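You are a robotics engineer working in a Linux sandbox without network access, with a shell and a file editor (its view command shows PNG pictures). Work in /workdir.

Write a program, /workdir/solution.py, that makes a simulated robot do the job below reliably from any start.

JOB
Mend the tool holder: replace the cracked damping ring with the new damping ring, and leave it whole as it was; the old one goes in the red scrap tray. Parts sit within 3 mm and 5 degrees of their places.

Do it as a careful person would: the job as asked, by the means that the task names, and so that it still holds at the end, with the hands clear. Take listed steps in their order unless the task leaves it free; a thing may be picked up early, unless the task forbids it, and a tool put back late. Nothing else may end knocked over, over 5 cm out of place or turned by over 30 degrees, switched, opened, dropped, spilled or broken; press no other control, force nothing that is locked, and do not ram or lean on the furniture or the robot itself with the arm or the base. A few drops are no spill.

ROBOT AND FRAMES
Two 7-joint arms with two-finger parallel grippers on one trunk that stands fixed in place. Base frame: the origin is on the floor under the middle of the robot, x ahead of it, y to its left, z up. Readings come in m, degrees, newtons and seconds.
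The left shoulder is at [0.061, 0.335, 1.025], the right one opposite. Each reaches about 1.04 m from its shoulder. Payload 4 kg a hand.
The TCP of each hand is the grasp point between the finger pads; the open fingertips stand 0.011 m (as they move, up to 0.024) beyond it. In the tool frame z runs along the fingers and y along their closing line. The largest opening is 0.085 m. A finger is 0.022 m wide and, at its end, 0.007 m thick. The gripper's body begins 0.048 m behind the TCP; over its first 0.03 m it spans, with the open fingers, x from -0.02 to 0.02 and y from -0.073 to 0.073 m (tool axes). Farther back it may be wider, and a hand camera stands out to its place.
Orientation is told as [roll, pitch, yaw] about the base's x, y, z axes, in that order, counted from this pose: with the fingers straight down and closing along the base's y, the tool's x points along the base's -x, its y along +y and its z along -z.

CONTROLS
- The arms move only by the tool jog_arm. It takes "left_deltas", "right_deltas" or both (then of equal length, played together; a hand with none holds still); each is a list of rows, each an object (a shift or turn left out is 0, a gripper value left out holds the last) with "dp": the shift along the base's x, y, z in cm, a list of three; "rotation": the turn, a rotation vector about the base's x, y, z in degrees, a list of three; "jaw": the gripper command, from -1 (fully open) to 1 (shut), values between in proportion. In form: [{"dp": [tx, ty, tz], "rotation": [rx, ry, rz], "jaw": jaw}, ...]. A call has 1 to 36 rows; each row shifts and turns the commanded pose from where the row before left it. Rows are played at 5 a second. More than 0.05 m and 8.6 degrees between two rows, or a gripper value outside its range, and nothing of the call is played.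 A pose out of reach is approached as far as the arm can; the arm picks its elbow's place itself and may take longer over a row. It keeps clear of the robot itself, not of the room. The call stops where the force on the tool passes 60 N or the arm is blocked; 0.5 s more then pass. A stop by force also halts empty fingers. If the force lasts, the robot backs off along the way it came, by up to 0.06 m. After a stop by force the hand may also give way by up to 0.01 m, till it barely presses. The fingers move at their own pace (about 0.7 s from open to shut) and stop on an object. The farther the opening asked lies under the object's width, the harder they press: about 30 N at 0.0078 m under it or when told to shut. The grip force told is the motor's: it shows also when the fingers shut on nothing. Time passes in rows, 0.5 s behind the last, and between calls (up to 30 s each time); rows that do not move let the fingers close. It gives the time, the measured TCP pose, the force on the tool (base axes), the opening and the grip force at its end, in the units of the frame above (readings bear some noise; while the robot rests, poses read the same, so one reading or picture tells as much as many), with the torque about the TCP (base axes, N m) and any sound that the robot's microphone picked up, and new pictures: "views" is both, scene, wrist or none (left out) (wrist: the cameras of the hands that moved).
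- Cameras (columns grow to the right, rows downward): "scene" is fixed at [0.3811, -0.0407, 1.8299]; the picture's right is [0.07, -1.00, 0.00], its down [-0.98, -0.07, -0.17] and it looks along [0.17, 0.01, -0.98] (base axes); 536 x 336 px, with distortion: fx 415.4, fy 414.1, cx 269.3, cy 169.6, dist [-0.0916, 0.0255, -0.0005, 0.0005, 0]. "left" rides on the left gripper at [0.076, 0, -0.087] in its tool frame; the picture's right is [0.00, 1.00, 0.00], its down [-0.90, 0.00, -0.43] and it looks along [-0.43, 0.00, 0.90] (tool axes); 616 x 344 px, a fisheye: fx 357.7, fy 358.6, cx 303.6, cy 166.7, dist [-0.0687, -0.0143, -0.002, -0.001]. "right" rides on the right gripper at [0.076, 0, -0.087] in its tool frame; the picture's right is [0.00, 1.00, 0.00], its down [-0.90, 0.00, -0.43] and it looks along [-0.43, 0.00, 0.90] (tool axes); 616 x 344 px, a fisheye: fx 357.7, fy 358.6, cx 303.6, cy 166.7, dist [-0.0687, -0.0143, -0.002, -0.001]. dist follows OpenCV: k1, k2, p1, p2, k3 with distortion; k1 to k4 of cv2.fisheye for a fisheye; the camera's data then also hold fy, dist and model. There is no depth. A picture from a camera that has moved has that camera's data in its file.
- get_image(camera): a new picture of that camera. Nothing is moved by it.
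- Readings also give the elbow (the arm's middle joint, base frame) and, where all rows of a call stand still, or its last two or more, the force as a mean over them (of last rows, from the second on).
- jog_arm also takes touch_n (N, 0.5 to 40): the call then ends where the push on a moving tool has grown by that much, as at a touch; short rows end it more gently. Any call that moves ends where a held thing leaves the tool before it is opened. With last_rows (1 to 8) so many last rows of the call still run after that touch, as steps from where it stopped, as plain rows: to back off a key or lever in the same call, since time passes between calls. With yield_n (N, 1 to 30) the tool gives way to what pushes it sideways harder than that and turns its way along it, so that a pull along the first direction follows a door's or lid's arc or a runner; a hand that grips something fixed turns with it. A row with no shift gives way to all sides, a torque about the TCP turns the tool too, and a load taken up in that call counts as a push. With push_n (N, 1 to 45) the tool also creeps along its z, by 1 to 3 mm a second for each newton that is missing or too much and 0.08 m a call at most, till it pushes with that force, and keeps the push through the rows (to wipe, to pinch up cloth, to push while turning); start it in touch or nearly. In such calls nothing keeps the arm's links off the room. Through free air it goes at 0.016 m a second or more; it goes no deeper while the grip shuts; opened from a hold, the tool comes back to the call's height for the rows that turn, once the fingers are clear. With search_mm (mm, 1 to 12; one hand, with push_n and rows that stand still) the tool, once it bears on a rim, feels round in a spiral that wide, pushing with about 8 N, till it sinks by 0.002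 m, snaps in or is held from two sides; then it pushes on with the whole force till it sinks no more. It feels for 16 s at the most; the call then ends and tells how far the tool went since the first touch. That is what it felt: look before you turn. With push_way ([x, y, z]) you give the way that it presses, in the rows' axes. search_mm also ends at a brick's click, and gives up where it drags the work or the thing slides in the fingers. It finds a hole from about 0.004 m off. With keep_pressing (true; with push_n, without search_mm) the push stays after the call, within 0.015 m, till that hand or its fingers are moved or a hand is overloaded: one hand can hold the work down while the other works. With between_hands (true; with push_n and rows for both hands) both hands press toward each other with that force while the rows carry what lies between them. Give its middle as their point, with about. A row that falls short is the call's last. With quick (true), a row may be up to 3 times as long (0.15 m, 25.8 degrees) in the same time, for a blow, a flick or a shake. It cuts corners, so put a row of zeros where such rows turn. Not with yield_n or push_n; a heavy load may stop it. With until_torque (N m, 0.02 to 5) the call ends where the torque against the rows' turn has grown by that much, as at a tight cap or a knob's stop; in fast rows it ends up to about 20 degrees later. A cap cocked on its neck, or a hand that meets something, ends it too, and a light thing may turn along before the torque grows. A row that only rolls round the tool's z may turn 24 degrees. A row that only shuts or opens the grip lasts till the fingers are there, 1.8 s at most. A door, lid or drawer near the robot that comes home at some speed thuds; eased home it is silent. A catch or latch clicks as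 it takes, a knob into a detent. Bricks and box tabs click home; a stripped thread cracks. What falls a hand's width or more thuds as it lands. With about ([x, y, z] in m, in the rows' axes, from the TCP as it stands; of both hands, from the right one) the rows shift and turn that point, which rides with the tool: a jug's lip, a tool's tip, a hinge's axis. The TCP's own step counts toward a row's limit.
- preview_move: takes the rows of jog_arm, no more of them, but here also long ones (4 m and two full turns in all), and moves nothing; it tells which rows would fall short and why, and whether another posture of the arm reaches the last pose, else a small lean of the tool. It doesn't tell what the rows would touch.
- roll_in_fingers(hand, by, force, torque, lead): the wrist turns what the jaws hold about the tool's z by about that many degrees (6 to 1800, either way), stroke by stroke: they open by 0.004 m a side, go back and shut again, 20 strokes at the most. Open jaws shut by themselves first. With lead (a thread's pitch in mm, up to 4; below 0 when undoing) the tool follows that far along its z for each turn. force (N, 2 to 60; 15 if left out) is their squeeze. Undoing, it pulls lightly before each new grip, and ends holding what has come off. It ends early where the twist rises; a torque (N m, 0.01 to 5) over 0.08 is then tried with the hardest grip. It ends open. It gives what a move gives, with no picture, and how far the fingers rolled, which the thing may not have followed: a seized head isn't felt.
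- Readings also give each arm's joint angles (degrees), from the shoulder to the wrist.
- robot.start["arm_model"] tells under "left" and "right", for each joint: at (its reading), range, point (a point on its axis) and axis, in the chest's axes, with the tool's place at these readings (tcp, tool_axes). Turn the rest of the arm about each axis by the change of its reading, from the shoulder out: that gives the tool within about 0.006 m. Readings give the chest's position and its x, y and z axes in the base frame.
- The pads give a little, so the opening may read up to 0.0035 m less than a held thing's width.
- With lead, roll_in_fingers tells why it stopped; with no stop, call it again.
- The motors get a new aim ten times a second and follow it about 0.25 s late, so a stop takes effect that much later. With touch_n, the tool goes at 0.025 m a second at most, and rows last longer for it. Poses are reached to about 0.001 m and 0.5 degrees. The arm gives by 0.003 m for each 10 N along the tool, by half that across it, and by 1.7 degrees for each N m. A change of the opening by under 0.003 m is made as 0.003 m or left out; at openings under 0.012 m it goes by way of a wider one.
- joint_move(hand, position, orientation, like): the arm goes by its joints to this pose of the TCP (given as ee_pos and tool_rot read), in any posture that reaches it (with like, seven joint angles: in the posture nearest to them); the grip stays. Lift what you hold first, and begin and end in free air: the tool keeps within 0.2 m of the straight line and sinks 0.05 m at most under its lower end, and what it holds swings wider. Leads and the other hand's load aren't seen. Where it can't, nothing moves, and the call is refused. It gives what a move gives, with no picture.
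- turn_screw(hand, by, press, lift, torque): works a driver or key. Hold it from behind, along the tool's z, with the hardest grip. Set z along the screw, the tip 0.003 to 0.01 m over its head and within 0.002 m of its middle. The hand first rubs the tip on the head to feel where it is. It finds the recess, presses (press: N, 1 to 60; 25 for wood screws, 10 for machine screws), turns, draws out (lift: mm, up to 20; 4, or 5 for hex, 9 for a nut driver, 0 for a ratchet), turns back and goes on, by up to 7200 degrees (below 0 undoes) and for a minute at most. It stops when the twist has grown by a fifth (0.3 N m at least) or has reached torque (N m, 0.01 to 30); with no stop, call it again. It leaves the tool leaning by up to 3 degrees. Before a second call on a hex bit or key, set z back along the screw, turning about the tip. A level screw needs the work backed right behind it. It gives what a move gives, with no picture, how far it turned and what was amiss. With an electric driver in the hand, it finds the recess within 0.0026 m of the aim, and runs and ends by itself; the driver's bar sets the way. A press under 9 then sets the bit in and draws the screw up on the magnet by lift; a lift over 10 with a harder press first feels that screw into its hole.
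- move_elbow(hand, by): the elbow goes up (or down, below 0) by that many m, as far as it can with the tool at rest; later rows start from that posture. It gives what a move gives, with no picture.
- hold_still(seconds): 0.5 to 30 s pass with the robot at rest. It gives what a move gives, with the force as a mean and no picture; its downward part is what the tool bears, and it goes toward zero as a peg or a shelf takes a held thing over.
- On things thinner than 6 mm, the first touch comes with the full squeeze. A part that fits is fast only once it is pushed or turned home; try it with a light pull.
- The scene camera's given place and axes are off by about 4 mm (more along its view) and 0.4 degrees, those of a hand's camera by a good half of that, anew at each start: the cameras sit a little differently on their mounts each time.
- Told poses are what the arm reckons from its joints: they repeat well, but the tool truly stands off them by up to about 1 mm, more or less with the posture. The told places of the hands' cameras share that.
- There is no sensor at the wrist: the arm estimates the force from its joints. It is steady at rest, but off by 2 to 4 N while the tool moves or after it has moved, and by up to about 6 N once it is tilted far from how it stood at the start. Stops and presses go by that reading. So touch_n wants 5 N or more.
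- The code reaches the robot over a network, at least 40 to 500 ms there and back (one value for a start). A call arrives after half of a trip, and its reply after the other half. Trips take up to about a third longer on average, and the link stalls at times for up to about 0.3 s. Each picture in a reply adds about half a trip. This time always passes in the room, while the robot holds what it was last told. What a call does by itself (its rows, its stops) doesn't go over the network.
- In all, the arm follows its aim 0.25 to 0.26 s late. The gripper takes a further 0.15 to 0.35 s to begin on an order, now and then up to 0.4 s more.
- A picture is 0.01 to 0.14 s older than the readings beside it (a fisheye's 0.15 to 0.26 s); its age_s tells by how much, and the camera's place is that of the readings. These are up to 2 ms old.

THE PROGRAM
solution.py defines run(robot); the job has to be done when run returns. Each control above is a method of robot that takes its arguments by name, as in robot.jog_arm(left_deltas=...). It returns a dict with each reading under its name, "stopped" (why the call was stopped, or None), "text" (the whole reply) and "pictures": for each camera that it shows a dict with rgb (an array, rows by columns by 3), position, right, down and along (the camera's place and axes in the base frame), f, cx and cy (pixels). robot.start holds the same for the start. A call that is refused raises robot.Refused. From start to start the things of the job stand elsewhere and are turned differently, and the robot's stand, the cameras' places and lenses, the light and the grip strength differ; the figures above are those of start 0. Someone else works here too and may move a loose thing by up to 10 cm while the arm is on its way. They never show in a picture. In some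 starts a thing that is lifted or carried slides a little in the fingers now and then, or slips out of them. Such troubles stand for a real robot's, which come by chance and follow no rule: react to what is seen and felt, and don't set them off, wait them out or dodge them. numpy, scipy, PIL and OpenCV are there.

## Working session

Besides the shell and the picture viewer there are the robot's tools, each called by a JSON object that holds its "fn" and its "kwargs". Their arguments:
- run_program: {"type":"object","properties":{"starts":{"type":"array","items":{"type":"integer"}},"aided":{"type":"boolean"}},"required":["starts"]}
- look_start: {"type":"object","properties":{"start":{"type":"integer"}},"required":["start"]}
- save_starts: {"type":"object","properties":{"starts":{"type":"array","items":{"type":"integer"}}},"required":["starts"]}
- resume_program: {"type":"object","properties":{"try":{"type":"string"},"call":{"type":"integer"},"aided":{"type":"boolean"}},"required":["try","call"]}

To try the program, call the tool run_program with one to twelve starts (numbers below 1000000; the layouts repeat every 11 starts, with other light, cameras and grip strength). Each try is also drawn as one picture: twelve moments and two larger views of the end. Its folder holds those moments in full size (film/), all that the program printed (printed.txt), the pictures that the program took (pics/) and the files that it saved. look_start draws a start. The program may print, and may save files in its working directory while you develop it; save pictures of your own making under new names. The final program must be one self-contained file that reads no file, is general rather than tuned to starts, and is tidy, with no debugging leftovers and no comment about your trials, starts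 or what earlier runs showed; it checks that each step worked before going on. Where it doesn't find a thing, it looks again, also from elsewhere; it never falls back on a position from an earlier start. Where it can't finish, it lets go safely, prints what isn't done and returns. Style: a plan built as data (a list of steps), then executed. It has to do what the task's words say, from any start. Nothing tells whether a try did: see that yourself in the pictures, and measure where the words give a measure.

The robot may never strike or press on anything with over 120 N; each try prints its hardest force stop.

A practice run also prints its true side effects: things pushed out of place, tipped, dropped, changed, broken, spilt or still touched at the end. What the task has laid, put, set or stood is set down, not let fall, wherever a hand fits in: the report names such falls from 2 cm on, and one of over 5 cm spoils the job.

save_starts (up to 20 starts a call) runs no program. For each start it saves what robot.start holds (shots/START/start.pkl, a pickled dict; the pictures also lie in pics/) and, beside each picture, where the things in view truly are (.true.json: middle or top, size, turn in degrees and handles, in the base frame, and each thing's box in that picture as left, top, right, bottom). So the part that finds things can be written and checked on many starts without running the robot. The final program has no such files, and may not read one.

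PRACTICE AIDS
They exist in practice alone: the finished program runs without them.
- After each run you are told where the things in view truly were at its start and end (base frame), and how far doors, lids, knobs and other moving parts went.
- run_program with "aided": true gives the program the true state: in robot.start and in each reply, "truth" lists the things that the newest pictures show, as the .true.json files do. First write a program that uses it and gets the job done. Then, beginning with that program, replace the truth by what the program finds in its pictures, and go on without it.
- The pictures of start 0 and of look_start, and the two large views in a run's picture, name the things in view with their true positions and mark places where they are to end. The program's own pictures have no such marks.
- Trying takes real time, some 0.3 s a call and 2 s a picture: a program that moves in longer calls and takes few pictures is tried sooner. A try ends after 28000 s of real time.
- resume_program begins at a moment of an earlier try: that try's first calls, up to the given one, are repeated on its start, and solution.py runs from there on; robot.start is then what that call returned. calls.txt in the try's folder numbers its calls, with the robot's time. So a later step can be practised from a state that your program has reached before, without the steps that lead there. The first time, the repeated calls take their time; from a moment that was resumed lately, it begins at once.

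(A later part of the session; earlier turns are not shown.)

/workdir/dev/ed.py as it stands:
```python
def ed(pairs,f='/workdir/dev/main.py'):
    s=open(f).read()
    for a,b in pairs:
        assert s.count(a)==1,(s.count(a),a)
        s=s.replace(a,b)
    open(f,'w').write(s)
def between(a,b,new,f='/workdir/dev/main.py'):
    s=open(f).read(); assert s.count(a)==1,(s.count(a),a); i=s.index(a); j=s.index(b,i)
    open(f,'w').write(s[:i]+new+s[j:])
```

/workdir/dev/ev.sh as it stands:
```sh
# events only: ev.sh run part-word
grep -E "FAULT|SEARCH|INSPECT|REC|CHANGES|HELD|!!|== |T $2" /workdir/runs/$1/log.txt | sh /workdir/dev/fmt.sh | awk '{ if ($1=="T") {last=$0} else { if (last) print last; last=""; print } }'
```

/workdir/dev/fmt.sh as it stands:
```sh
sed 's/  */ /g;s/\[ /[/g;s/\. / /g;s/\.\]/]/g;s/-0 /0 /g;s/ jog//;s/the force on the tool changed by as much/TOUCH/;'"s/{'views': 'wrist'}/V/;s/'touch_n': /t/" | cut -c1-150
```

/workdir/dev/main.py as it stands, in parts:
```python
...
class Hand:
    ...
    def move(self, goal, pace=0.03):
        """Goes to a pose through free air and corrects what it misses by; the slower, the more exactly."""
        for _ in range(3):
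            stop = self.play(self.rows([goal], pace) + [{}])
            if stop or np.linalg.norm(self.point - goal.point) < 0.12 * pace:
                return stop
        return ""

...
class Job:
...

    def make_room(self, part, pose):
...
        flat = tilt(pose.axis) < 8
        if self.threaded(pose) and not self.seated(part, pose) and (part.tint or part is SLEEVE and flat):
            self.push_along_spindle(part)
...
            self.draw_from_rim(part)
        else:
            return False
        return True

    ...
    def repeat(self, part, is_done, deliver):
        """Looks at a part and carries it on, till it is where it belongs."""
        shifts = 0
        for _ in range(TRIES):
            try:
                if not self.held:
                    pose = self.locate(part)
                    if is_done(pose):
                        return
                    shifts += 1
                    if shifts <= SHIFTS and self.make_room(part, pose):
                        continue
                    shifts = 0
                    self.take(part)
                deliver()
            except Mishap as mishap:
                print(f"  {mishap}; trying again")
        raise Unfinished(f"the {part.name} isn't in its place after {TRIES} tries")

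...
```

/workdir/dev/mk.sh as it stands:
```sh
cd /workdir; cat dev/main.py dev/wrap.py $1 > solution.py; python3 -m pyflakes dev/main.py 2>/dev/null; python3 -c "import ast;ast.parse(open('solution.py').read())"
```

{"fn": "run_program", "kwargs": {"starts": [2043,2044,2045,2046], "aided": true}}

```text
start 2043: the program ran to its end; ended at 510 s after 332 calls; force stops 0; side effects: none; picture: runs/055_start2043/film.png
truly, at the start (base frame, m): new damping ring middle [0.434, -0.528, 0.857], turned -119.0 degrees; locking sleeve middle [0.537, -0.481, 0.936], turned -135.0 degrees; dust cap middle [0.537, -0.481, 0.964], turned -135.0 degrees; cracked damping ring middle [0.537, -0.481, 0.912], turned -135.0 degrees; scrap tray top [0.591, -0.343, 0.854], turned -135.0 degrees; face gear middle [0.386, -0.682, 0.857], turned -135.0 degrees; red scrap tray middle [0.591, -0.343, 0.861], turned -135.0 degrees
truly, at the end (base frame, m): new damping ring middle [0.537, -0.481, 0.912], turned -119.0 degrees; locking sleeve middle [0.537, -0.48, 0.936], turned -134.0 degrees; dust cap middle [0.537, -0.481, 0.964], turned -122.0 degrees; cracked damping ring middle [0.59, -0.342, 0.861], turned 176.0 degrees; scrap tray top [0.591, -0.343, 0.854], turned -135.0 degrees; red scrap tray middle [0.591, -0.343, 0.861], turned -135.0 degrees; face gear middle [0.386, -0.682, 0.857], turned -135.0 degrees
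truly, parts that move: ball bearing started in its seat slides from 0 (shut) to 6 (open) mm: 0 at the start, 0 to 0 on the way, 0 at the end; press ram slides from 0 (shut) to 32 (open) mm: 0 at the start, 0 to 0 on the way, 0 at the end; press lever turns from 0 (shut) to 140 (open) degrees: -0 at the start, -0 to -0 on the way, -0 at the end; fuse test key slides from 0 (shut) to 2 (open) mm: -0 at the start, -0 to -0 on the way, -0 at the end
144s   the cracked ring slipped out; trying again
228s   the cracked ring slipped out; trying again
423s   the dust cap slipped out; trying again
508s The holder is mended and the cracked ring is in the scrap tray.

start 2044: the program ran to its end; ended at 527 s after 325 calls; force stops 0; side effects: none; picture: runs/055_start2044/film.png
truly, at the start (base frame, m): new damping ring middle [0.611, -0.006, 0.857], turned -88.0 degrees; locking sleeve middle [0.62, 0.09, 0.936], turned -90.0 degrees; dust cap middle [0.62, 0.09, 0.964], turned -90.0 degrees; cracked damping ring middle [0.62, 0.09, 0.912], turned -90.0 degrees; scrap tray top [0.56, 0.225, 0.854], turned -90.0 degrees; red scrap tray middle [0.56, 0.225, 0.861], turned -90.0 degrees; face gear middle [0.655, -0.16, 0.857], turned -90.0 degrees; grease brush middle [0.495, -0.37, 0.858], turned -90.0 degrees
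truly, at the end (base frame, m): new damping ring middle [0.62, 0.09, 0.912], turned -39.0 degrees; locking sleeve middle [0.62, 0.09, 0.936], turned -89.0 degrees; dust cap middle [0.62, 0.09, 0.964], turned -92.0 degrees; cracked damping ring middle [0.562, 0.226, 0.861], turned -43.0 degrees; scrap tray top [0.56, 0.225, 0.854], turned -90.0 degrees; red scrap tray middle [0.56, 0.225, 0.861], turned -90.0 degrees; grease brush middle [0.495, -0.37, 0.858], turned -90.0 degrees
truly, parts that move: ball bearing started in its seat slides from 0 (shut) to 6 (open) mm: 0 at the start, 0 to 0 on the way, 0 at the end; press ram slides from 0 (shut) to 32 (open) mm: 0 at the start, 0 to 0 on the way, 0 at the end; crank gear in the case turns from 0 (shut) to 360 (open) degrees: -0 at the start, -0 to -0 on the way, -0 at the end; hammer armature turns from 0 (shut) to 360 (open) degrees: -0 at the start, -0 to -0 on the way, -0 at the end
152s   the cracked ring slipped out; trying again
239s   the cracked ring slipped out; trying again
524s The holder is mended and the cracked ring is in the scrap tray.

start 2045: the program ran to its end; ended at 634 s after 307 calls; force stops 0; side effects: none; picture: runs/055_start2045/film.png
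truly, at the start (base frame, m): new damping ring middle [0.485, -0.112, 0.857], turned -103.0 degrees; locking sleeve middle [0.62, 0.04, 0.936], turned -90.0 degrees; dust cap middle [0.62, 0.04, 0.964], turned -90.0 degrees; cracked damping ring middle [0.62, 0.04, 0.912], turned -90.0 degrees; scrap tray top [0.56, 0.175, 0.854], turned -90.0 degrees; red scrap tray middle [0.56, 0.175, 0.861], turned -90.0 degrees; face gear middle [0.655, -0.21, 0.857], turned -90.0 degrees; scorched armature middle [0.57, -0.4, 0.871], turned -90.0 degrees; grease brush middle [0.495, -0.42, 0.858], turned -90.0 degrees; new armature middle [0.645, -0.4, 0.871], turned -90.0 degrees; ball bearing started in its seat middle [0.775, -0.25, 0.872], slid to 0.0 (shut 0.0, open 0.006); motor end shield middle [0.775, -0.25, 0.86], turned -90.0 degrees
truly, at the end (base frame, m): new damping ring middle [0.62, 0.04, 0.912], turned -114.0 degrees; locking sleeve middle [0.62, 0.04, 0.936], turned -135.0 degrees; dust cap middle [0.62, 0.04, 0.964], turned -91.0 degrees; cracked damping ring middle [0.56, 0.175, 0.861], turned -17.0 degrees; scrap tray top [0.56, 0.175, 0.854], turned -90.0 degrees; red scrap tray middle [0.56, 0.175, 0.861], turned -90.0 degrees; grease brush middle [0.495, -0.42, 0.858], turned -90.0 degrees
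truly, parts that move: ball bearing started in its seat slides from 0 (shut) to 6 (open) mm: 0 at the start, 0 to 0 on the way, 0 at the end; press ram slides from 0 (shut) to 32 (open) mm: 0 at the start, 0 to 0 on the way, 0 at the end; fuse test key slides from 0 (shut) to 2 (open) mm: -0 at the start, -0 to -0 on the way, -0 at the end
190s   the cracked ring slipped out; trying again
300s   the cracked ring slipped out; trying again
630s The holder is mended and the cracked ring is in the scrap tray.

start 2046: the program ran to its end; ended at 559 s after 317 calls; force stops 0; side effects: none; picture: runs/055_start2046/film.png
truly, at the start (base frame, m): new damping ring middle [0.699, -0.165, 0.857], turned 135.0 degrees; locking sleeve middle [0.62, -0.06, 0.936], turned -90.0 degrees; dust cap middle [0.62, -0.06, 0.964], turned -90.0 degrees; cracked damping ring middle [0.62, -0.06, 0.912], turned -90.0 degrees; scrap tray top [0.56, 0.075, 0.854], turned -90.0 degrees; red scrap tray middle [0.56, 0.075, 0.861], turned -90.0 degrees; face gear middle [0.655, -0.31, 0.857], turned -90.0 degrees; scorched armature middle [0.57, -0.5, 0.871], turned -90.0 degrees
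truly, at the end (base frame, m): new damping ring middle [0.62, -0.06, 0.912], turned 136.0 degrees; locking sleeve middle [0.619, -0.06, 0.936], turned -90.0 degrees; dust cap middle [0.62, -0.06, 0.964], turned -90.0 degrees; cracked damping ring middle [0.562, 0.074, 0.861], turned -121.0 degrees; scrap tray top [0.56, 0.075, 0.854], turned -90.0 degrees; red scrap tray middle [0.56, 0.075, 0.861], turned -90.0 degrees; face gear middle [0.655, -0.31, 0.857], turned -90.0 degrees
truly, parts that move: ball bearing started in its seat slides from 0 (shut) to 6 (open) mm: 0 at the start, 0 to 0 on the way, 0 at the end; press ram slides from 0 (shut) to 32 (open) mm: 0 at the start, 0 to 0 on the way, 0 at the end; fuse test key slides from 0 (shut) to 2 (open) mm: -0 at the start, -0 to -0 on the way, -0 at the end; press lever turns from 0 (shut) to 140 (open) degrees: -0 at the start, -0 to -0 on the way, -0 at the end; armature tester switch turns from -9 (shut) to 9 (open) degrees: -9 at the start, -9 to -9 on the way, -9 at the end
177s   the cracked ring slipped out; trying again
271s   the cracked ring slipped out; trying again
557s The holder is mended and the cracked ring is in the scrap tray.
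```

```bash
cd /workdir && for r in 2043 2044 2045 2046; do echo "## $r"; sh dev/ev.sh 055_start$r cracked | awk '/== scrap/{p=1} /== fit new/{p=0} p' | grep -E "FAULT|==|^ T" | cut -c1-62 | sed 's/cracked damping ring//;s/cracked ring//' | tr '\n' '|' ; echo; done; sh dev/fmt.sh < runs/055_start2043/log.txt | grep -A12 -m1 "== draw" | cut -c1-90
```

```text
## 2043
== scrap |== take | T  [0.59, -0.316, 0.919] yaw -137.0 tilt |!! FAULT drop in tray [-1.9 31.9]| T  [0.589, -0.317, 0.861] yaw -146.0 tilt|== draw_from_rim | T  [0.59, -0.341, 0.86] yaw -147.0 tilt 0|== take | T  [0.585, -0.314, 0.917] yaw -163.0 tilt|!! FAULT drop in tray [-6.5 29.2]| T  [0.585, -0.314, 0.861] yaw -161.0 tilt|== draw_from_rim | T  [0.59, -0.341, 0.86] yaw -164.0 tilt 0|== take | T  [0.59, -0.342, 0.86] yaw 176.0 tilt 0|== scrap |
## 2044
== scrap |== take | T  [0.537, 0.252, 0.919] yaw -90.0 tilt 0|!! FAULT drop in tray [-21.9 19.9]| T  [0.527, 0.222, 0.861] yaw -83.0 tilt 0|== draw_from_rim | T  [0.558, 0.227, 0.86] yaw -86.0 tilt 0|== take | T  [0.59, 0.243, 0.919] yaw -57.0 tilt 0|!! FAULT drop in tray [28.5 17.3]| T  [0.59, 0.243, 0.861] yaw -57.0 tilt 0|== draw_from_rim | T  [0.524, 0.223, 0.861] yaw -67.0 tilt 0|== draw_from_rim | T  [0.557, 0.227, 0.861] yaw -74.0 tilt 0|== take | T  [0.562, 0.226, 0.861] yaw -43.0 tilt 0|== scrap |
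## 2045
== scrap |== take | T  [0.526, 0.16, 0.916] yaw -88.0 tilt 0|!! FAULT drop in tray [-33.5 -18.8]| T  [0.526, 0.159, 0.861] yaw -79.0 tilt 0|== draw_from_rim | T  [0.559, 0.175, 0.861] yaw -82.0 tilt 0|== take | T  [0.53, 0.199, 0.92] yaw -65.0 tilt 0|!! FAULT drop in tray [-29.8 23.6]| T  [0.53, 0.199, 0.861] yaw -56.0 tilt 0|== draw_from_rim | T  [0.557, 0.177, 0.861] yaw -51.0 tilt 0|== take | T  [0.56, 0.175, 0.861] yaw -17.0 tilt 1|== scrap |
## 2046
== scrap |== take | T  [0.531, 0.092, 0.92] yaw -91.0 tilt 1|!! FAULT drop in tray [-28.4 21.9]| T  [0.532, 0.09, 0.861] yaw -96.0 tilt 0|== draw_from_rim | T  [0.561, 0.075, 0.861] yaw -97.0 tilt 0|== take | T  [0.538, 0.058, 0.92] yaw -127.0 tilt 1|!! FAULT drop in tray [-22.7 -16.3]| T  [0.538, 0.058, 0.861] yaw -115.0 tilt |== draw_from_rim | T  [0.557, 0.073, 0.861] yaw -109.0 tilt |== take | T  [0.562, 0.074, 0.861] yaw -121.0 tilt |== scrap |
== draw_from_rim cracked ring
 83 168.9 [559 -338.2 1008.3] [0 0 162] F [0 0 2] w 0.0 gf 17.0 
 84 170.3 [588.5 -315.6 1002 ] [0 0 163] F [-1 0 2] w 0.0 gf 17.1 
 85 172.3 [588.6 -316.4 899.6] [0 0 163] F [-1 0 2] w 0.0 gf 16.8 
 86 174.3 [588.4 -316.6 881.3] [0 0 163] F [0 0 3] w 0.0 gf 16.9 {t6} 
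 87 175.8 [590.4 -341.8 882 ] [0 0 162] F [1 2 4] w 0.0 gf 16.9 
 T cracked damping ring [0.591, -0.339, 0.861] yaw -147.0 tilt 0
 88 176.8 [589.9 -343.3 880.7] [0 0 163] F [1 1 2] w 0.0 gf 16.9 
 T cracked damping ring [0.59, -0.341, 0.86] yaw -147.0 tilt 0
 89 177.8 [589.8 -342.5 881.8] [0 0 163] F [1 0 0] w 0.0 gf 17.2 
 90 180.2 [589.9 -342.4 1001.7] [0 0 163] F [0 0 0] w 0.0 gf 16.8 
 91 182.0 [589.9 -342.4 1002.3] [0 0 163] F [-1 0 1] w 75.2 gf 0.2 
 92 183.1 [588.2 -315.5 1008.3] [0 0 163] F [-1 -1 1] w 75.2 gf 0.0 
```

```bash
cd /workdir && sh dev/fmt.sh < runs/055_start2044/log.txt | awk '/FAULT/{n++} n==2' | grep -B5 -A11 -m1 "== draw" | cut -c1-110
```

```text
 SEARCH cracked ring 2 4.54@589,244,860/0 4.54@589,244,860/0 4.53@589,244,861/0 4.52@589,244,860/0
 INSPECT cracked ring [589.4 243.8 861.1] tilt 0 dir 0 ERR [-0.6 0.8 0.1] ttilt 0
120 263.7 [527.7 239.4 1009.1] [0 0 157] F [-1 1 0] w 63.6 gf 0.0 
121 264.7 [527.9 239.3 1008.9] [0 0 157] F [0 1 0] w 63.6 gf 0.1 V 
 TRAY [560 225] [110 130] [0.56, 0.225, 0.861]
== draw_from_rim cracked ring
122 266.5 [527.9 239.3 1009 ] [0 0 157] F [0 1 0] w 0.0 gf 20.2 
123 268.1 [589.8 243.4 1001.9] [0 0 157] F [-2 0 -0] w 0.0 gf 20.2 
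124 270.1 [588.8 243.9 899.7] [0 0 157] F [0 1 2] w 0.0 gf 20.0 
 T cracked damping ring [0.546, 0.23, 0.86] yaw -58.0 tilt 0
125 272.1 [588.5 243.8 881.9] [0 0 157] F [-1 1 1] w 0.0 gf 20.0 {t6} 
126 273.9 [560.7 224.9 881.7] [0 0 157] F [0 1 1] w 0.0 gf 20.2 
 T cracked damping ring [0.524, 0.223, 0.861] yaw -67.0 tilt 0
127 276.4 [560.4 224.7 1002.6] [0 0 157] F [-1 1 0] w 0.0 gf 19.8 
128 278.2 [560.3 224.8 1002.2] [0 0 157] F [-1 1 0] w 74.8 gf 0.0 
129 279.6 [589.1 244.6 1008.7] [0 0 157] F [0 2 0] w 74.8 gf 0.1 
130 280.6 [589.1 244.5 1009.1] [0 0 157] F [0 2 0] w 74.8 gf 0.1 V 
```

```bash
cd /workdir && cp dev/main.py dev/main_v055.py; sh dev/mk.sh dev/f2.py
```

```text
(no output)
```

{"fn": "run_program", "kwargs": {"starts": [2015,2054,2047,2049], "aided": true}}

```text
start 2015: the program ran to its end; ended at 665 s after 389 calls; force stops 0; side effects: none; picture: runs/056_start2015/film.png
truly, at the start (base frame, m): new damping ring middle [0.545, -0.438, 0.857], turned -149.0 degrees; locking sleeve middle [0.431, -0.445, 0.936], turned -135.0 degrees; dust cap middle [0.431, -0.445, 0.964], turned -135.0 degrees; cracked damping ring middle [0.431, -0.445, 0.912], turned -135.0 degrees; scrap tray top [0.484, -0.308, 0.854], turned -135.0 degrees; red scrap tray middle [0.484, -0.308, 0.861], turned -135.0 degrees; face gear middle [0.279, -0.647, 0.857], turned -135.0 degrees
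truly, at the end (base frame, m): new damping ring middle [0.431, -0.445, 0.912], turned -141.0 degrees; locking sleeve middle [0.431, -0.445, 0.936], turned 64.0 degrees; dust cap middle [0.431, -0.445, 0.964], turned -123.0 degrees; cracked damping ring middle [0.484, -0.306, 0.861], turned -139.0 degrees; scrap tray top [0.484, -0.308, 0.854], turned -135.0 degrees; red scrap tray middle [0.484, -0.308, 0.861], turned -135.0 degrees; face gear middle [0.279, -0.647, 0.857], turned -135.0 degrees
truly, parts that move: press ram slides from 0 (shut) to 32 (open) mm: 0 at the start, 0 to 0 on the way, 0 at the end; ball bearing started in its seat slides from 0 (shut) to 6 (open) mm: 0 at the start, 0 to 0 on the way, 0 at the end; press lever turns from 0 (shut) to 140 (open) degrees: -0 at the start, -0 to -0 on the way, -0 at the end; fuse test key slides from 0 (shut) to 2 (open) mm: -0 at the start, -0 to -0 on the way, -0 at the end; armature tester switch turns from -9 (shut) to 9 (open) degrees: -9 at the start, -9 to -9 on the way, -9 at the end; crank gear in the case turns from 0 (shut) to 360 (open) degrees: -0 at the start, -0 to -0 on the way, -0 at the end; hammer armature turns from 0 (shut) to 360 (open) degrees: -0 at the start, -0 to -0 on the way, -0 at the end
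84s   the dust cap slipped out; trying again
346s   the locking sleeve slipped out; trying again
472s   the fingers missed the new ring; trying again
663s The holder is mended and the cracked ring is in the scrap tray.

start 2054: the program ran to its end; ended at 388 s after 260 calls; force stops 0; side effects: none; picture: runs/056_start2054/film.png
truly, at the start (base frame, m): new damping ring middle [0.434, -0.528, 0.857], turned -119.0 degrees; locking sleeve middle [0.537, -0.481, 0.936], turned -135.0 degrees; dust cap middle [0.537, -0.481, 0.964], turned -135.0 degrees; cracked damping ring middle [0.537, -0.481, 0.912], turned -135.0 degrees; scrap tray top [0.59, -0.343, 0.854], turned -135.0 degrees; red scrap tray middle [0.59, -0.343, 0.861], turned -135.0 degrees; face gear middle [0.385, -0.682, 0.857], turned -135.0 degrees
truly, at the end (base frame, m): new damping ring middle [0.537, -0.481, 0.912], turned -119.0 degrees; locking sleeve middle [0.537, -0.481, 0.936], turned -60.0 degrees; dust cap middle [0.537, -0.481, 0.964], turned -134.0 degrees; cracked damping ring middle [0.59, -0.342, 0.861], turned -138.0 degrees; scrap tray top [0.59, -0.343, 0.854], turned -135.0 degrees; red scrap tray middle [0.59, -0.343, 0.861], turned -135.0 degrees; face gear middle [0.385, -0.682, 0.857], turned -135.0 degrees
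truly, parts that move: ball bearing started in its seat slides from 0 (shut) to 6 (open) mm: 0 at the start, 0 to 0 on the way, 0 at the end; press ram slides from 0 (shut) to 32 (open) mm: 0 at the start, 0 to 0 on the way, 0 at the end; press lever turns from 0 (shut) to 140 (open) degrees: -0 at the start, -0 to -0 on the way, -0 at the end; fuse test key slides from 0 (shut) to 2 (open) mm: -0 at the start, -0 to -0 on the way, -0 at the end
118s   the locking sleeve slipped out; trying again
386s The holder is mended and the cracked ring is in the scrap tray.

start 2047: the program ran to its end; ended at 357 s after 234 calls; force stops 0; side effects: none; picture: runs/056_start2047/film.png
truly, at the start (base frame, m): new damping ring middle [0.607, 0.001, 0.857], turned -71.0 degrees; locking sleeve middle [0.52, -0.01, 0.936], turned -90.0 degrees; dust cap middle [0.52, -0.01, 0.964], turned -90.0 degrees; cracked damping ring middle [0.52, -0.01, 0.912], turned -90.0 degrees; scrap tray top [0.46, 0.125, 0.854], turned -90.0 degrees; red scrap tray middle [0.46, 0.125, 0.861], turned -90.0 degrees; face gear middle [0.555, -0.26, 0.857], turned -90.0 degrees
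truly, at the end (base frame, m): new damping ring middle [0.52, -0.01, 0.912], turned -57.0 degrees; locking sleeve middle [0.52, -0.01, 0.936], turned 21.0 degrees; dust cap middle [0.52, -0.01, 0.964], turned -92.0 degrees; cracked damping ring middle [0.459, 0.124, 0.861], turned -88.0 degrees; scrap tray top [0.46, 0.125, 0.854], turned -90.0 degrees; red scrap tray middle [0.46, 0.125, 0.861], turned -90.0 degrees; face gear middle [0.555, -0.26, 0.857], turned -90.0 degrees
truly, parts that move: ball bearing started in its seat slides from 0 (shut) to 6 (open) mm: 0 at the start, 0 to 0 on the way, 0 at the end; press ram slides from 0 (shut) to 32 (open) mm: 0 at the start, 0 to 0 on the way, 0 at the end; fuse test key slides from 0 (shut) to 2 (open) mm: -0 at the start, -0 to -0 on the way, -0 at the end; armature tester switch turns from -9 (shut) to 9 (open) degrees: -9 at the start, -9 to -9 on the way, -9 at the end
117s   the locking sleeve slipped out; trying again
355s The holder is mended and the cracked ring is in the scrap tray.

start 2049: the program ran to its end; ended at 838 s after 520 calls; force stops 0; side effects: none; picture: runs/056_start2049/film.png
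truly, at the start (base frame, m): new damping ring middle [0.562, 0.015, 0.857], turned 50.0 degrees; locking sleeve middle [0.62, 0.14, 0.936], turned -90.0 degrees; dust cap middle [0.62, 0.14, 0.964], turned -90.0 degrees; cracked damping ring middle [0.62, 0.14, 0.912], turned -90.0 degrees; scrap tray top [0.56, 0.275, 0.854], turned -90.0 degrees; red scrap tray middle [0.56, 0.275, 0.861], turned -90.0 degrees; face gear middle [0.655, -0.11, 0.857], turned -90.0 degrees; grease brush middle [0.495, -0.32, 0.858], turned -90.0 degrees; scorched armature middle [0.57, -0.3, 0.871], turned -90.0 degrees
truly, at the end (base frame, m): new damping ring middle [0.62, 0.14, 0.912], turned 60.0 degrees; locking sleeve middle [0.62, 0.14, 0.936], turned 50.0 degrees; dust cap middle [0.62, 0.14, 0.964], turned -1.0 degrees; cracked damping ring middle [0.56, 0.274, 0.861], turned -92.0 degrees; scrap tray top [0.56, 0.275, 0.854], turned -90.0 degrees; red scrap tray middle [0.56, 0.275, 0.861], turned -90.0 degrees
truly, parts that move: ball bearing started in its seat slides from 0 (shut) to 6 (open) mm: 0 at the start, 0 to 0 on the way, 0 at the end; press ram slides from 0 (shut) to 32 (open) mm: 0 at the start, 0 to 0 on the way, 0 at the end; crank gear in the case turns from 0 (shut) to 360 (open) degrees: -0 at the start, -0 to -0 on the way, -0 at the end; hammer armature turns from 0 (shut) to 360 (open) degrees: -0 at the start, -0 to -0 on the way, -0 at the end; fuse test key slides from 0 (shut) to 2 (open) mm: -0 at the start, -0 to -0 on the way, -0 at the end
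83s   the dust cap slipped out; trying again
177s   the dust cap slipped out; trying again
340s   the locking sleeve slipped out; trying again
587s   the fingers missed the new ring; trying again
754s   the dust cap doesn't go onto the spindle; trying again
836s The holder is mended and the cracked ring is in the scrap tray.
```

```bash
cd /workdir && python3 - <<'E'
import sys; sys.path.insert(0,'dev')
from ed import ed
ed([("""        for _ in range(3):
            try:
                if self.held:""","""        for _ in range(6):
            try:
                if self.held:"""),
("    def make_room(self, part, pose):","    def shift(self, part, pose):"),
("self.make_room(part, pose)","self.shift(part, pose)"),
])
E
cp dev/main.py solution.py; cp dev/main.py dev/main_v057.py; python3 -m pyflakes solution.py; awk 'length>120{print FILENAME": "FNR": "length}' solution.py; grep -nE "open\(|pickle|truth|start[0-9]|runs/|TODO|debug" solution.py; diff dev/main_v044.py solution.py | grep '^>' | cut -c1-125 | head -100
```

```text
> CLUTTER_HEIGHT = 0.04
> WORK_DEPTH, MACHINE_HEIGHT = 0.24, 0.45            # farther behind the holder, things are taken to be this tall
> TRIES = 20
> SHIFTS = 5                      # of a part that lies badly, before it is taken as it lies
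> LEAST_GRASP = 0.023             # narrower than this, the fingers have a part by its wall or with something else
> def hand_points(opening, stroke=0.0):
>     """Points that fill the gripper and its camera, and the way of fingers shutting by `stroke`, in the tool frame."""
>     boxes = [((-11, 11), (pad - stroke / 2 / MM, pad + 8), (-10, 21), 6), ((-13, 13), (pad, pad + 24), (-45, -12), 12),
> def is_block(stop):
>     """Whether a move was stopped by anything but the load sliding in the fingers."""
>     return bool(stop) and "left the tool" not in stop
> 
> 
>         self.fallen = set()     # parts that slipped out and haven't been reached for since
>     def behind_holder(self, points):
>         return (points - self.spindle) @ unit(self.spindle)
> 
>     def machines(self, margin):
>         """The cells of GRID at the back of the bench that aren't known to be bare, widened by a margin."""
>         back = (self.behind_holder(GRID) > WORK_DEPTH + margin) & (self.clutter | ~self.seen)
>         return cv2.dilate(np.uint8(back), disc(margin)) > 0
> 
>         heights = np.where(self.machines(0.02), MACHINE_HEIGHT, CLUTTER_HEIGHT * self.clutter)
>         heights = np.where(rim < 0, np.where(rim > -4 * MM, TRAY_RIM, TRAY_FLOOR), heights)
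>         unsafe = self.machines(0.06)
>                  and min(apart(patch.centre, other) for other in others) > 0.025 and not unsafe[cell(patch.centre)]]
>     def choose(self, options, opening, without=None, stroke=0.0):
>         heights, points, top = self.heights(without), hand_points(opening, stroke), self.clear_height()
>         zones = [(cv2.dilate(heights, disc(margin * MM)), price) for margin, price in ((0, 200), (2, 120), (12, 15))]
>             crowding = sum(price * np.sqrt(np.sum(cloud[:, 2] < tops[cell(cloud)])) for tops, price in zones)
>             failures = sum(apart(other.point, goal.point) < 0.04 and abs(wrap(other.yaw - goal.yaw)) < 25
>             return crowding + 120 * failures
>         """Raises if a move was blocked or the load is lost."""
>         blocked = is_block(stop)
>                 self.fallen.add(part)
>         """Goes to a pose. Where something is in the way, it goes back and shuns that pose from then on."""
>         origin = self.hand.pose
>             if is_block(stop):
>                 self.failed.append(goal)
>                 self.hand.move(origin, pace)
>             aim = pose.centre + max(0.0095 - part.half, 0) * pose.axis      # keeps the tips off what it rests on
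>             point = aim + tool_axes(yaw, lean) @ [5 * MM * np.clip(flat_lean / 25, -1, 1), 0, -0.016]
>         goal = self.choose(options, opening, part, 0 if self.threaded(pose) else opening - max(part.grip, 0.028))
>         self.fallen.discard(part)
>         if not self.has_grip() or hand.reading("gripper_width") < LEAST_GRASP:
>         place = apart(GRID, pose.centre) < part.radius + 3 * MM
>         if slant(pose.axis) > 8 and self.heights(part)[place].max() < self.bench + MM:      # it leant on a thing unseen
>             self.clutter |= place
>         forward = -self.behind_holder(spots)
>     def draw_from_rim(self, ring):
>         """Draws a ring to the tray's middle with the shut fingertips in its bore, to get room for a grasp."""
>         hand, centre = self.hand, self.poses[ring].centre
>         self.rise()
>         hand.set_opening(0)
>         goal = self.choose([(abs(turn), Reach(centre + (FINGER_TIP - 3 * MM) * UP, self.work_yaw + turn, 0))
>                             for turn in range(-180, 180, 15)], 0, ring)
>         self.doubtful.add(ring)
>         self.travel(at_height(goal, goal.point[2] + 0.018))
>         hand.move_vertically(goal.point[2], 0.003, touch_n=6)
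>         self.move_safely(goal._replace(point=np.array([*self.tray.centre, hand.point[2]])), 0.008)
> 
>     def shift(self, part, pose):
>         """Shifts a part that can't well be taken as it lies, and tells whether it did."""
>         flat = tilt(pose.axis) < 8
>         if self.threaded(pose) and not self.seated(part, pose) and (part.tint or part is SLEEVE and flat):
>             self.push_along_spindle(part)
>         elif part is OLD_RING and flat and -0.045 < beyond_rim(self.tray, pose.centre) < -0.02:
>             self.draw_from_rim(part)
>         else:
>             return False
>         return True
> 
>         shifts = 0
>                     shifts += 1
>                     if shifts <= SHIFTS and self.shift(part, pose):
>                     shifts = 0
>             return beyond_rim(self.tray, pose.centre) < -0.02 and tilt(pose.axis) < 12 and part not in self.fallen
>         for _ in range(6):
python3.13: No module named pyflakes
```

{"fn": "run_program", "kwargs": {"starts": [7000,7001,7002,7003,7004,7005,7006,7007,7008,7009,7010,7011]}}

```text
start 7000: the program ran to its end; ended at 372 s after 218 calls; force stops 0; side effects: none; picture: runs/057_start7000/film.png
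truly, at the start (base frame, m): new damping ring middle [0.492, -0.173, 0.857], turned -20.0 degrees; locking sleeve middle [0.57, -0.06, 0.936], turned -90.0 degrees; dust cap middle [0.57, -0.06, 0.964], turned -90.0 degrees; cracked damping ring middle [0.57, -0.06, 0.912], turned -90.0 degrees; scrap tray top [0.51, 0.075, 0.854], turned -90.0 degrees; red scrap tray middle [0.51, 0.075, 0.861], turned -90.0 degrees; face gear middle [0.605, -0.31, 0.857], turned -90.0 degrees
truly, at the end (base frame, m): new damping ring middle [0.57, -0.06, 0.912], turned -22.0 degrees; locking sleeve middle [0.57, -0.061, 0.936], turned -90.0 degrees; dust cap middle [0.57, -0.06, 0.964], turned -90.0 degrees; cracked damping ring middle [0.509, 0.075, 0.861], turned -93.0 degrees; scrap tray top [0.51, 0.075, 0.854], turned -90.0 degrees; red scrap tray middle [0.51, 0.075, 0.861], turned -90.0 degrees; face gear middle [0.605, -0.31, 0.857], turned -90.0 degrees
truly, parts that move: ball bearing started in its seat slides from 0 (shut) to 6 (open) mm: 0 at the start, 0 to 0 on the way, 0 at the end; press ram slides from 0 (shut) to 32 (open) mm: 0 at the start, 0 to 0 on the way, 0 at the end; press lever turns from 0 (shut) to 140 (open) degrees: -0 at the start, -0 to -0 on the way, -0 at the end; fuse test key slides from 0 (shut) to 2 (open) mm: -0 at the start, -0 to -0 on the way, -0 at the end; armature tester switch turns from -9 (shut) to 9 (open) degrees: -9 at the start, -9 to -9 on the way, -9 at the end
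  the locking sleeve has moved; trying again
The holder is mended and the cracked ring is in the scrap tray.

start 7001: the program ran to its end; ended at 330 s after 212 calls; force stops 0; side effects: none; picture: runs/057_start7001/film.png
truly, at the start (base frame, m): new damping ring middle [0.555, -0.215, 0.857], turned -128.0 degrees; locking sleeve middle [0.62, -0.06, 0.936], turned -90.0 degrees; dust cap middle [0.62, -0.06, 0.964], turned -90.0 degrees; scrap tray top [0.56, 0.075, 0.854], turned -90.0 degrees; red scrap tray middle [0.56, 0.075, 0.861], turned -90.0 degrees; face gear middle [0.655, -0.31, 0.857], turned -90.0 degrees; scorched armature middle [0.57, -0.5, 0.871], turned -90.0 degrees; grease brush middle [0.495, -0.52, 0.858], turned -90.0 degrees
truly, at the end (base frame, m): new damping ring middle [0.62, -0.06, 0.912], turned -123.0 degrees; locking sleeve middle [0.62, -0.061, 0.936], turned -93.0 degrees; dust cap middle [0.62, -0.06, 0.964], turned -89.0 degrees; cracked damping ring middle [0.558, 0.076, 0.861], turned -72.0 degrees; scrap tray top [0.56, 0.075, 0.854], turned -90.0 degrees; red scrap tray middle [0.56, 0.075, 0.861], turned -90.0 degrees; face gear middle [0.655, -0.31, 0.857], turned -90.0 degrees
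truly, parts that move: ball bearing started in its seat slides from 0 (shut) to 6 (open) mm: 0 at the start, 0 to 0 on the way, 0 at the end; press ram slides from 0 (shut) to 32 (open) mm: 0 at the start, 0 to 0 on the way, 0 at the end; press lever turns from 0 (shut) to 140 (open) degrees: -0 at the start, -0 to -0 on the way, -0 at the end; fuse test key slides from 0 (shut) to 2 (open) mm: -0 at the start, -0 to -0 on the way, -0 at the end; armature tester switch turns from -9 (shut) to 9 (open) degrees: -9 at the start, -9 to -9 on the way, -9 at the end
The holder is mended and the cracked ring is in the scrap tray.

start 7002: the program ran to its end; ended at 327 s after 203 calls; force stops 0; side effects: none; picture: runs/057_start7002/film.png
truly, at the start (base frame, m): new damping ring middle [0.658, 0.04, 0.857], turned 140.0 degrees; locking sleeve middle [0.67, 0.14, 0.936], turned -90.0 degrees; dust cap middle [0.67, 0.14, 0.964], turned -90.0 degrees; cracked damping ring middle [0.67, 0.14, 0.912], turned -90.0 degrees; scrap tray top [0.61, 0.275, 0.854], turned -90.0 degrees; grease brush middle [0.545, -0.32, 0.858], turned -90.0 degrees; scorched armature middle [0.62, -0.3, 0.871], turned -90.0 degrees; face gear middle [0.705, -0.11, 0.857], turned -90.0 degrees; red scrap tray middle [0.61, 0.275, 0.861], turned -90.0 degrees; new armature middle [0.695, -0.3, 0.871], turned -90.0 degrees
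truly, at the end (base frame, m): new damping ring middle [0.67, 0.14, 0.912], turned -163.0 degrees; locking sleeve middle [0.67, 0.139, 0.936], turned -91.0 degrees; dust cap middle [0.67, 0.14, 0.964], turned -90.0 degrees; cracked damping ring middle [0.609, 0.273, 0.861], turned -93.0 degrees; scrap tray top [0.61, 0.275, 0.854], turned -90.0 degrees; red scrap tray middle [0.61, 0.275, 0.861], turned -90.0 degrees
truly, parts that move: ball bearing started in its seat slides from 0 (shut) to 6 (open) mm: 0 at the start, 0 to 0 on the way, 0 at the end; press ram slides from 0 (shut) to 32 (open) mm: 0 at the start, 0 to 0 on the way, 0 at the end; crank gear in the case turns from 0 (shut) to 360 (open) degrees: -0 at the start, -0 to -0 on the way, -0 at the end; hammer armature turns from 0 (shut) to 360 (open) degrees: -0 at the start, -0 to -0 on the way, -0 at the end; fuse test key slides from 0 (shut) to 2 (open) mm: -0 at the start, -0 to -0 on the way, -0 at the end
The holder is mended and the cracked ring is in the scrap tray.

start 7003: the program ran to its end; ended at 353 s after 228 calls; force stops 0; side effects: none; picture: runs/057_start7003/film.png
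truly, at the start (base frame, m): new damping ring middle [0.589, -0.018, 0.857], turned 131.0 degrees; locking sleeve middle [0.62, 0.09, 0.936], turned -90.0 degrees; dust cap middle [0.62, 0.09, 0.964], turned -90.0 degrees; cracked damping ring middle [0.62, 0.09, 0.912], turned -90.0 degrees; scrap tray top [0.56, 0.225, 0.854], turned -90.0 degrees; red scrap tray middle [0.56, 0.225, 0.861], turned -90.0 degrees; face gear middle [0.655, -0.16, 0.857], turned -90.0 degrees; grease brush middle [0.495, -0.37, 0.858], turned -90.0 degrees; scorched armature middle [0.57, -0.35, 0.871], turned -90.0 degrees
truly, at the end (base frame, m): new damping ring middle [0.62, 0.09, 0.912], turned 163.0 degrees; locking sleeve middle [0.62, 0.089, 0.936], turned -104.0 degrees; dust cap middle [0.62, 0.09, 0.964], turned -30.0 degrees; cracked damping ring middle [0.562, 0.225, 0.861], turned -87.0 degrees; scrap tray top [0.56, 0.225, 0.854], turned -90.0 degrees; red scrap tray middle [0.56, 0.225, 0.861], turned -90.0 degrees; grease brush middle [0.495, -0.37, 0.858], turned -90.0 degrees
truly, parts that move: ball bearing started in its seat slides from 0 (shut) to 6 (open) mm: 0 at the start, 0 to 0 on the way, 0 at the end; press ram slides from 0 (shut) to 32 (open) mm: 0 at the start, 0 to 0 on the way, 0 at the end; fuse test key slides from 0 (shut) to 2 (open) mm: -0 at the start, -0 to -0 on the way, -0 at the end
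The holder is mended and the cracked ring is in the scrap tray.

start 7004: the program ran to its end; ended at 365 s after 240 calls; force stops 0; side effects: none; picture: runs/057_start7004/film.png
truly, at the start (base frame, m): new damping ring middle [0.434, -0.528, 0.857], turned -119.0 degrees; locking sleeve middle [0.537, -0.481, 0.936], turned -135.0 degrees; dust cap middle [0.537, -0.481, 0.964], turned -135.0 degrees; cracked damping ring middle [0.537, -0.481, 0.912], turned -135.0 degrees; scrap tray top [0.591, -0.343, 0.854], turned -135.0 degrees; red scrap tray middle [0.591, -0.343, 0.861], turned -135.0 degrees; face gear middle [0.386, -0.682, 0.857], turned -135.0 degrees
truly, at the end (base frame, m): new damping ring middle [0.537, -0.48, 0.912], turned -128.0 degrees; locking sleeve middle [0.538, -0.481, 0.936], turned -138.0 degrees; dust cap middle [0.537, -0.481, 0.964], turned -133.0 degrees; cracked damping ring middle [0.588, -0.345, 0.861], turned -137.0 degrees; scrap tray top [0.591, -0.343, 0.854], turned -135.0 degrees; red scrap tray middle [0.591, -0.343, 0.861], turned -135.0 degrees; face gear middle [0.386, -0.682, 0.857], turned -135.0 degrees
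truly, parts that move: ball bearing started in its seat slides from 0 (shut) to 6 (open) mm: 0 at the start, 0 to 0 on the way, 0 at the end; press ram slides from 0 (shut) to 32 (open) mm: 0 at the start, 0 to 0 on the way, 0 at the end; press lever turns from 0 (shut) to 140 (open) degrees: -0 at the start, -0 to -0 on the way, -0 at the end; fuse test key slides from 0 (shut) to 2 (open) mm: -0 at the start, -0 to -0 on the way, -0 at the end; armature tester switch turns from -9 (shut) to 9 (open) degrees: -9 at the start, -9 to -9 on the way, -9 at the end
  the locking sleeve slipped out; trying again
  the new ring slipped out; trying again
  the locking sleeve slipped out; trying again
The holder is mended and the cracked ring is in the scrap tray.

start 7005: the program ran to its end; ended at 363 s after 220 calls; force stops 0; side effects: none; picture: runs/057_start7005/film.png
truly, at the start (base frame, m): new damping ring middle [0.611, -0.006, 0.857], turned -88.0 degrees; locking sleeve middle [0.62, 0.09, 0.936], turned -90.0 degrees; dust cap middle [0.62, 0.09, 0.964], turned -90.0 degrees; cracked damping ring middle [0.62, 0.09, 0.912], turned -90.0 degrees; scrap tray top [0.56, 0.225, 0.854], turned -90.0 degrees; red scrap tray middle [0.56, 0.225, 0.861], turned -90.0 degrees
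truly, at the end (base frame, m): new damping ring middle [0.62, 0.09, 0.912], turned -54.0 degrees; locking sleeve middle [0.62, 0.09, 0.936], turned -91.0 degrees; dust cap middle [0.62, 0.09, 0.964], turned -91.0 degrees; cracked damping ring middle [0.559, 0.225, 0.861], turned -87.0 degrees; scrap tray top [0.56, 0.225, 0.854], turned -90.0 degrees; red scrap tray middle [0.56, 0.225, 0.861], turned -90.0 degrees; grease brush middle [0.495, -0.37, 0.858], turned -90.0 degrees
truly, parts that move: ball bearing started in its seat slides from 0 (shut) to 6 (open) mm: 0 at the start, 0 to 0 on the way, 0 at the end; press ram slides from 0 (shut) to 32 (open) mm: 0 at the start, 0 to 0 on the way, 0 at the end; crank gear in the case turns from 0 (shut) to 360 (open) degrees: -0 at the start, -0 to -0 on the way, -0 at the end; hammer armature turns from 0 (shut) to 360 (open) degrees: -0 at the start, -0 to -0 on the way, -0 at the end; fuse test key slides from 0 (shut) to 2 (open) mm: -0 at the start, -0 to -0 on the way, -0 at the end
The holder is mended and the cracked ring is in the scrap tray.

start 7006: the program ran to its end; ended at 323 s after 218 calls; force stops 0; side effects: none; picture: runs/057_start7006/film.png
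truly, at the start (base frame, m): new damping ring middle [0.485, -0.112, 0.857], turned -103.0 degrees; locking sleeve middle [0.62, 0.04, 0.936], turned -90.0 degrees; dust cap middle [0.62, 0.04, 0.964], turned -90.0 degrees; scrap tray top [0.56, 0.175, 0.854], turned -90.0 degrees; red scrap tray middle [0.56, 0.175, 0.861], turned -90.0 degrees; face gear middle [0.655, -0.21, 0.857], turned -90.0 degrees; scorched armature middle [0.57, -0.4, 0.871], turned -90.0 degrees; grease brush middle [0.495, -0.42, 0.858], turned -90.0 degrees; new armature middle [0.645, -0.4, 0.871], turned -90.0 degrees; ball bearing started in its seat middle [0.775, -0.25, 0.872], slid to 0.0 (shut 0.0, open 0.006); motor end shield middle [0.775, -0.25, 0.86], turned -90.0 degrees
truly, at the end (base frame, m): new damping ring middle [0.62, 0.04, 0.912], turned -107.0 degrees; locking sleeve middle [0.62, 0.039, 0.936], turned -89.0 degrees; dust cap middle [0.62, 0.04, 0.964], turned -94.0 degrees; cracked damping ring middle [0.56, 0.175, 0.861], turned -88.0 degrees; scrap tray top [0.56, 0.175, 0.854], turned -90.0 degrees; red scrap tray middle [0.56, 0.175, 0.861], turned -90.0 degrees; grease brush middle [0.495, -0.42, 0.858], turned -90.0 degrees
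truly, parts that move: ball bearing started in its seat slides from 0 (shut) to 6 (open) mm: 0 at the start, 0 to 0 on the way, 0 at the end; press ram slides from 0 (shut) to 32 (open) mm: 0 at the start, 0 to 0 on the way, 0 at the end; fuse test key slides from 0 (shut) to 2 (open) mm: -0 at the start, -0 to -0 on the way, -0 at the end
The holder is mended and the cracked ring is in the scrap tray.

start 7007: the program ran to its end; ended at 348 s after 208 calls; force stops 0; side effects: none; picture: runs/057_start7007/film.png
truly, at the start (base frame, m): new damping ring middle [0.7, -0.164, 0.857], turned 135.0 degrees; locking sleeve middle [0.62, -0.06, 0.936], turned -90.0 degrees; dust cap middle [0.62, -0.06, 0.964], turned -90.0 degrees; cracked damping ring middle [0.62, -0.06, 0.912], turned -90.0 degrees; scrap tray top [0.56, 0.075, 0.854], turned -90.0 degrees; red scrap tray middle [0.56, 0.075, 0.861], turned -90.0 degrees
truly, at the end (base frame, m): new damping ring middle [0.62, -0.06, 0.912], turned 134.0 degrees; locking sleeve middle [0.62, -0.06, 0.936], turned -76.0 degrees; dust cap middle [0.62, -0.06, 0.964], turned -90.0 degrees; cracked damping ring middle [0.559, 0.075, 0.861], turned -92.0 degrees; scrap tray top [0.56, 0.075, 0.854], turned -90.0 degrees; red scrap tray middle [0.56, 0.075, 0.861], turned -90.0 degrees; face gear middle [0.655, -0.31, 0.857], turned -90.0 degrees
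truly, parts that move: ball bearing started in its seat slides from 0 (shut) to 6 (open) mm: 0 at the start, 0 to 0 on the way, 0 at the end; press ram slides from 0 (shut) to 32 (open) mm: 0 at the start, 0 to 0 on the way, 0 at the end; fuse test key slides from 0 (shut) to 2 (open) mm: -0 at the start, -0 to -0 on the way, -0 at the end; press lever turns from 0 (shut) to 140 (open) degrees: -0 at the start, -0 to -0 on the way, -0 at the end; armature tester switch turns from -9 (shut) to 9 (open) degrees: -9 at the start, -9 to -9 on the way, -9 at the end
The holder is mended and the cracked ring is in the scrap tray.

start 7008: the program ran to its end; ended at 298 s after 208 calls; force stops 0; side effects: none; picture: runs/057_start7008/film.png
truly, at the start (base frame, m): new damping ring middle [0.607, 0.001, 0.857], turned -71.0 degrees; locking sleeve middle [0.52, -0.01, 0.936], turned -90.0 degrees; dust cap middle [0.52, -0.01, 0.964], turned -90.0 degrees; cracked damping ring middle [0.52, -0.01, 0.912], turned -90.0 degrees; scrap tray top [0.46, 0.125, 0.854], turned -90.0 degrees; red scrap tray middle [0.46, 0.125, 0.861], turned -90.0 degrees; face gear middle [0.555, -0.26, 0.857], turned -90.0 degrees
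truly, at the end (base frame, m): new damping ring middle [0.52, -0.01, 0.912], turned -56.0 degrees; locking sleeve middle [0.52, -0.011, 0.936], turned -90.0 degrees; dust cap middle [0.52, -0.01, 0.964], turned -91.0 degrees; cracked damping ring middle [0.459, 0.126, 0.861], turned -88.0 degrees; scrap tray top [0.46, 0.125, 0.854], turned -90.0 degrees; red scrap tray middle [0.46, 0.125, 0.861], turned -90.0 degrees; face gear middle [0.555, -0.26, 0.857], turned -90.0 degrees
truly, parts that move: ball bearing started in its seat slides from 0 (shut) to 6 (open) mm: 0 at the start, 0 to 0 on the way, 0 at the end; press ram slides from 0 (shut) to 32 (open) mm: 0 at the start, 0 to 0 on the way, 0 at the end; fuse test key slides from 0 (shut) to 2 (open) mm: -0 at the start, -0 to -0 on the way, -0 at the end; armature tester switch turns from -9 (shut) to 9 (open) degrees: -9 at the start, -9 to -9 on the way, -9 at the end
The holder is mended and the cracked ring is in the scrap tray.

start 7009: the program ran to its end; ended at 335 s after 219 calls; force stops 0; side effects: none; picture: runs/057_start7009/film.png
truly, at the start (base frame, m): new damping ring middle [0.545, -0.438, 0.857], turned -149.0 degrees; locking sleeve middle [0.431, -0.445, 0.936], turned -135.0 degrees; dust cap middle [0.431, -0.445, 0.964], turned -135.0 degrees; cracked damping ring middle [0.431, -0.445, 0.912], turned -135.0 degrees; scrap tray top [0.484, -0.307, 0.854], turned -135.0 degrees; face gear middle [0.279, -0.647, 0.857], turned -135.0 degrees; press ram middle [0.509, -0.82, 1.042], slid to 0.0 (shut 0.0, open 0.032); ball bearing started in its seat middle [0.336, -0.76, 0.872], slid to 0.0 (shut 0.0, open 0.006); motor end shield middle [0.336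, -0.76, 0.86], turned -135.0 degrees; red scrap tray middle [0.484, -0.307, 0.861], turned -135.0 degrees; press lever middle [0.522, -0.903, 1.176], turned to -0.0 degrees (shut 0.0, open 140.0); new armature middle [0.138, -0.774, 0.871], turned -135.0 degrees; scorched armature middle [0.085, -0.721, 0.871], turned -135.0 degrees
truly, at the end (base frame, m): new damping ring middle [0.432, -0.445, 0.912], turned -150.0 degrees; locking sleeve middle [0.431, -0.446, 0.936], turned -136.0 degrees; dust cap middle [0.431, -0.445, 0.964], turned -135.0 degrees; cracked damping ring middle [0.485, -0.307, 0.861], turned -137.0 degrees; scrap tray top [0.484, -0.307, 0.854], turned -135.0 degrees; red scrap tray middle [0.484, -0.307, 0.861], turned -135.0 degrees; face gear middle [0.279, -0.647, 0.857], turned -135.0 degrees
truly, parts that move: press ram slides from 0 (shut) to 32 (open) mm: 0 at the start, 0 to 0 on the way, 0 at the end; ball bearing started in its seat slides from 0 (shut) to 6 (open) mm: 0 at the start, 0 to 0 on the way, 0 at the end; press lever turns from 0 (shut) to 140 (open) degrees: -0 at the start, -0 to -0 on the way, -0 at the end; fuse test key slides from 0 (shut) to 2 (open) mm: -0 at the start, -0 to -0 on the way, -0 at the end; armature tester switch turns from -9 (shut) to 9 (open) degrees: -9 at the start, -9 to -9 on the way, -9 at the end; crank gear in the case turns from 0 (shut) to 360 (open) degrees: -0 at the start, -0 to -0 on the way, -0 at the end
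The holder is mended and the cracked ring is in the scrap tray.

start 7010: the program ran to its end; ended at 327 s after 223 calls; force stops 0; side effects: none; picture: runs/057_start7010/film.png
truly, at the start (base frame, m): new damping ring middle [0.562, 0.015, 0.857], turned 50.0 degrees; locking sleeve middle [0.62, 0.14, 0.936], turned -90.0 degrees; dust cap middle [0.62, 0.14, 0.964], turned -90.0 degrees; cracked damping ring middle [0.62, 0.14, 0.912], turned -90.0 degrees; scrap tray top [0.56, 0.275, 0.854], turned -90.0 degrees
truly, at the end (base frame, m): new damping ring middle [0.62, 0.14, 0.912], turned 52.0 degrees; locking sleeve middle [0.62, 0.14, 0.936], turned -91.0 degrees; dust cap middle [0.62, 0.14, 0.964], turned -94.0 degrees; cracked damping ring middle [0.561, 0.275, 0.861], turned -93.0 degrees; scrap tray top [0.56, 0.275, 0.854], turned -90.0 degrees; red scrap tray middle [0.56, 0.275, 0.861], turned -90.0 degrees
truly, parts that move: ball bearing started in its seat slides from 0 (shut) to 6 (open) mm: 0 at the start, 0 to 0 on the way, 0 at the end; press ram slides from 0 (shut) to 32 (open) mm: 0 at the start, 0 to 0 on the way, 0 at the end; crank gear in the case turns from 0 (shut) to 360 (open) degrees: -0 at the start, -0 to -0 on the way, -0 at the end; hammer armature turns from 0 (shut) to 360 (open) degrees: -0 at the start, -0 to -0 on the way, -0 at the end; fuse test key slides from 0 (shut) to 2 (open) mm: -0 at the start, -0 to -0 on the way, -0 at the end
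The holder is mended and the cracked ring is in the scrap tray.

start 7011: the program ran to its end; ended at 346 s after 226 calls; force stops 0; side effects: none; picture: runs/057_start7011/film.png
truly, at the start (base frame, m): new damping ring middle [0.492, -0.173, 0.857], turned -20.0 degrees; locking sleeve middle [0.57, -0.06, 0.936], turned -90.0 degrees; dust cap middle [0.57, -0.06, 0.964], turned -90.0 degrees; cracked damping ring middle [0.57, -0.06, 0.912], turned -90.0 degrees; scrap tray top [0.51, 0.075, 0.854], turned -90.0 degrees; red scrap tray middle [0.51, 0.075, 0.861], turned -90.0 degrees
truly, at the end (base frame, m): new damping ring middle [0.57, -0.06, 0.912], turned -27.0 degrees; locking sleeve middle [0.57, -0.06, 0.936], turned -94.0 degrees; dust cap middle [0.57, -0.06, 0.964], turned -90.0 degrees; cracked damping ring middle [0.51, 0.073, 0.861], turned -96.0 degrees; scrap tray top [0.51, 0.075, 0.854], turned -90.0 degrees; red scrap tray middle [0.51, 0.075, 0.861], turned -90.0 degrees; face gear middle [0.605, -0.31, 0.857], turned -90.0 degrees
truly, parts that move: ball bearing started in its seat slides from 0 (shut) to 6 (open) mm: 0 at the start, 0 to 0 on the way, 0 at the end; press ram slides from 0 (shut) to 32 (open) mm: 0 at the start, 0 to 0 on the way, 0 at the end; fuse test key slides from 0 (shut) to 2 (open) mm: -0 at the start, -0 to -0 on the way, -0 at the end; armature tester switch turns from -9 (shut) to 9 (open) degrees: -9 at the start, -9 to -9 on the way, -9 at the end
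  the new ring slipped out; trying again
The holder is mended and the cracked ring is in the scrap tray.
```

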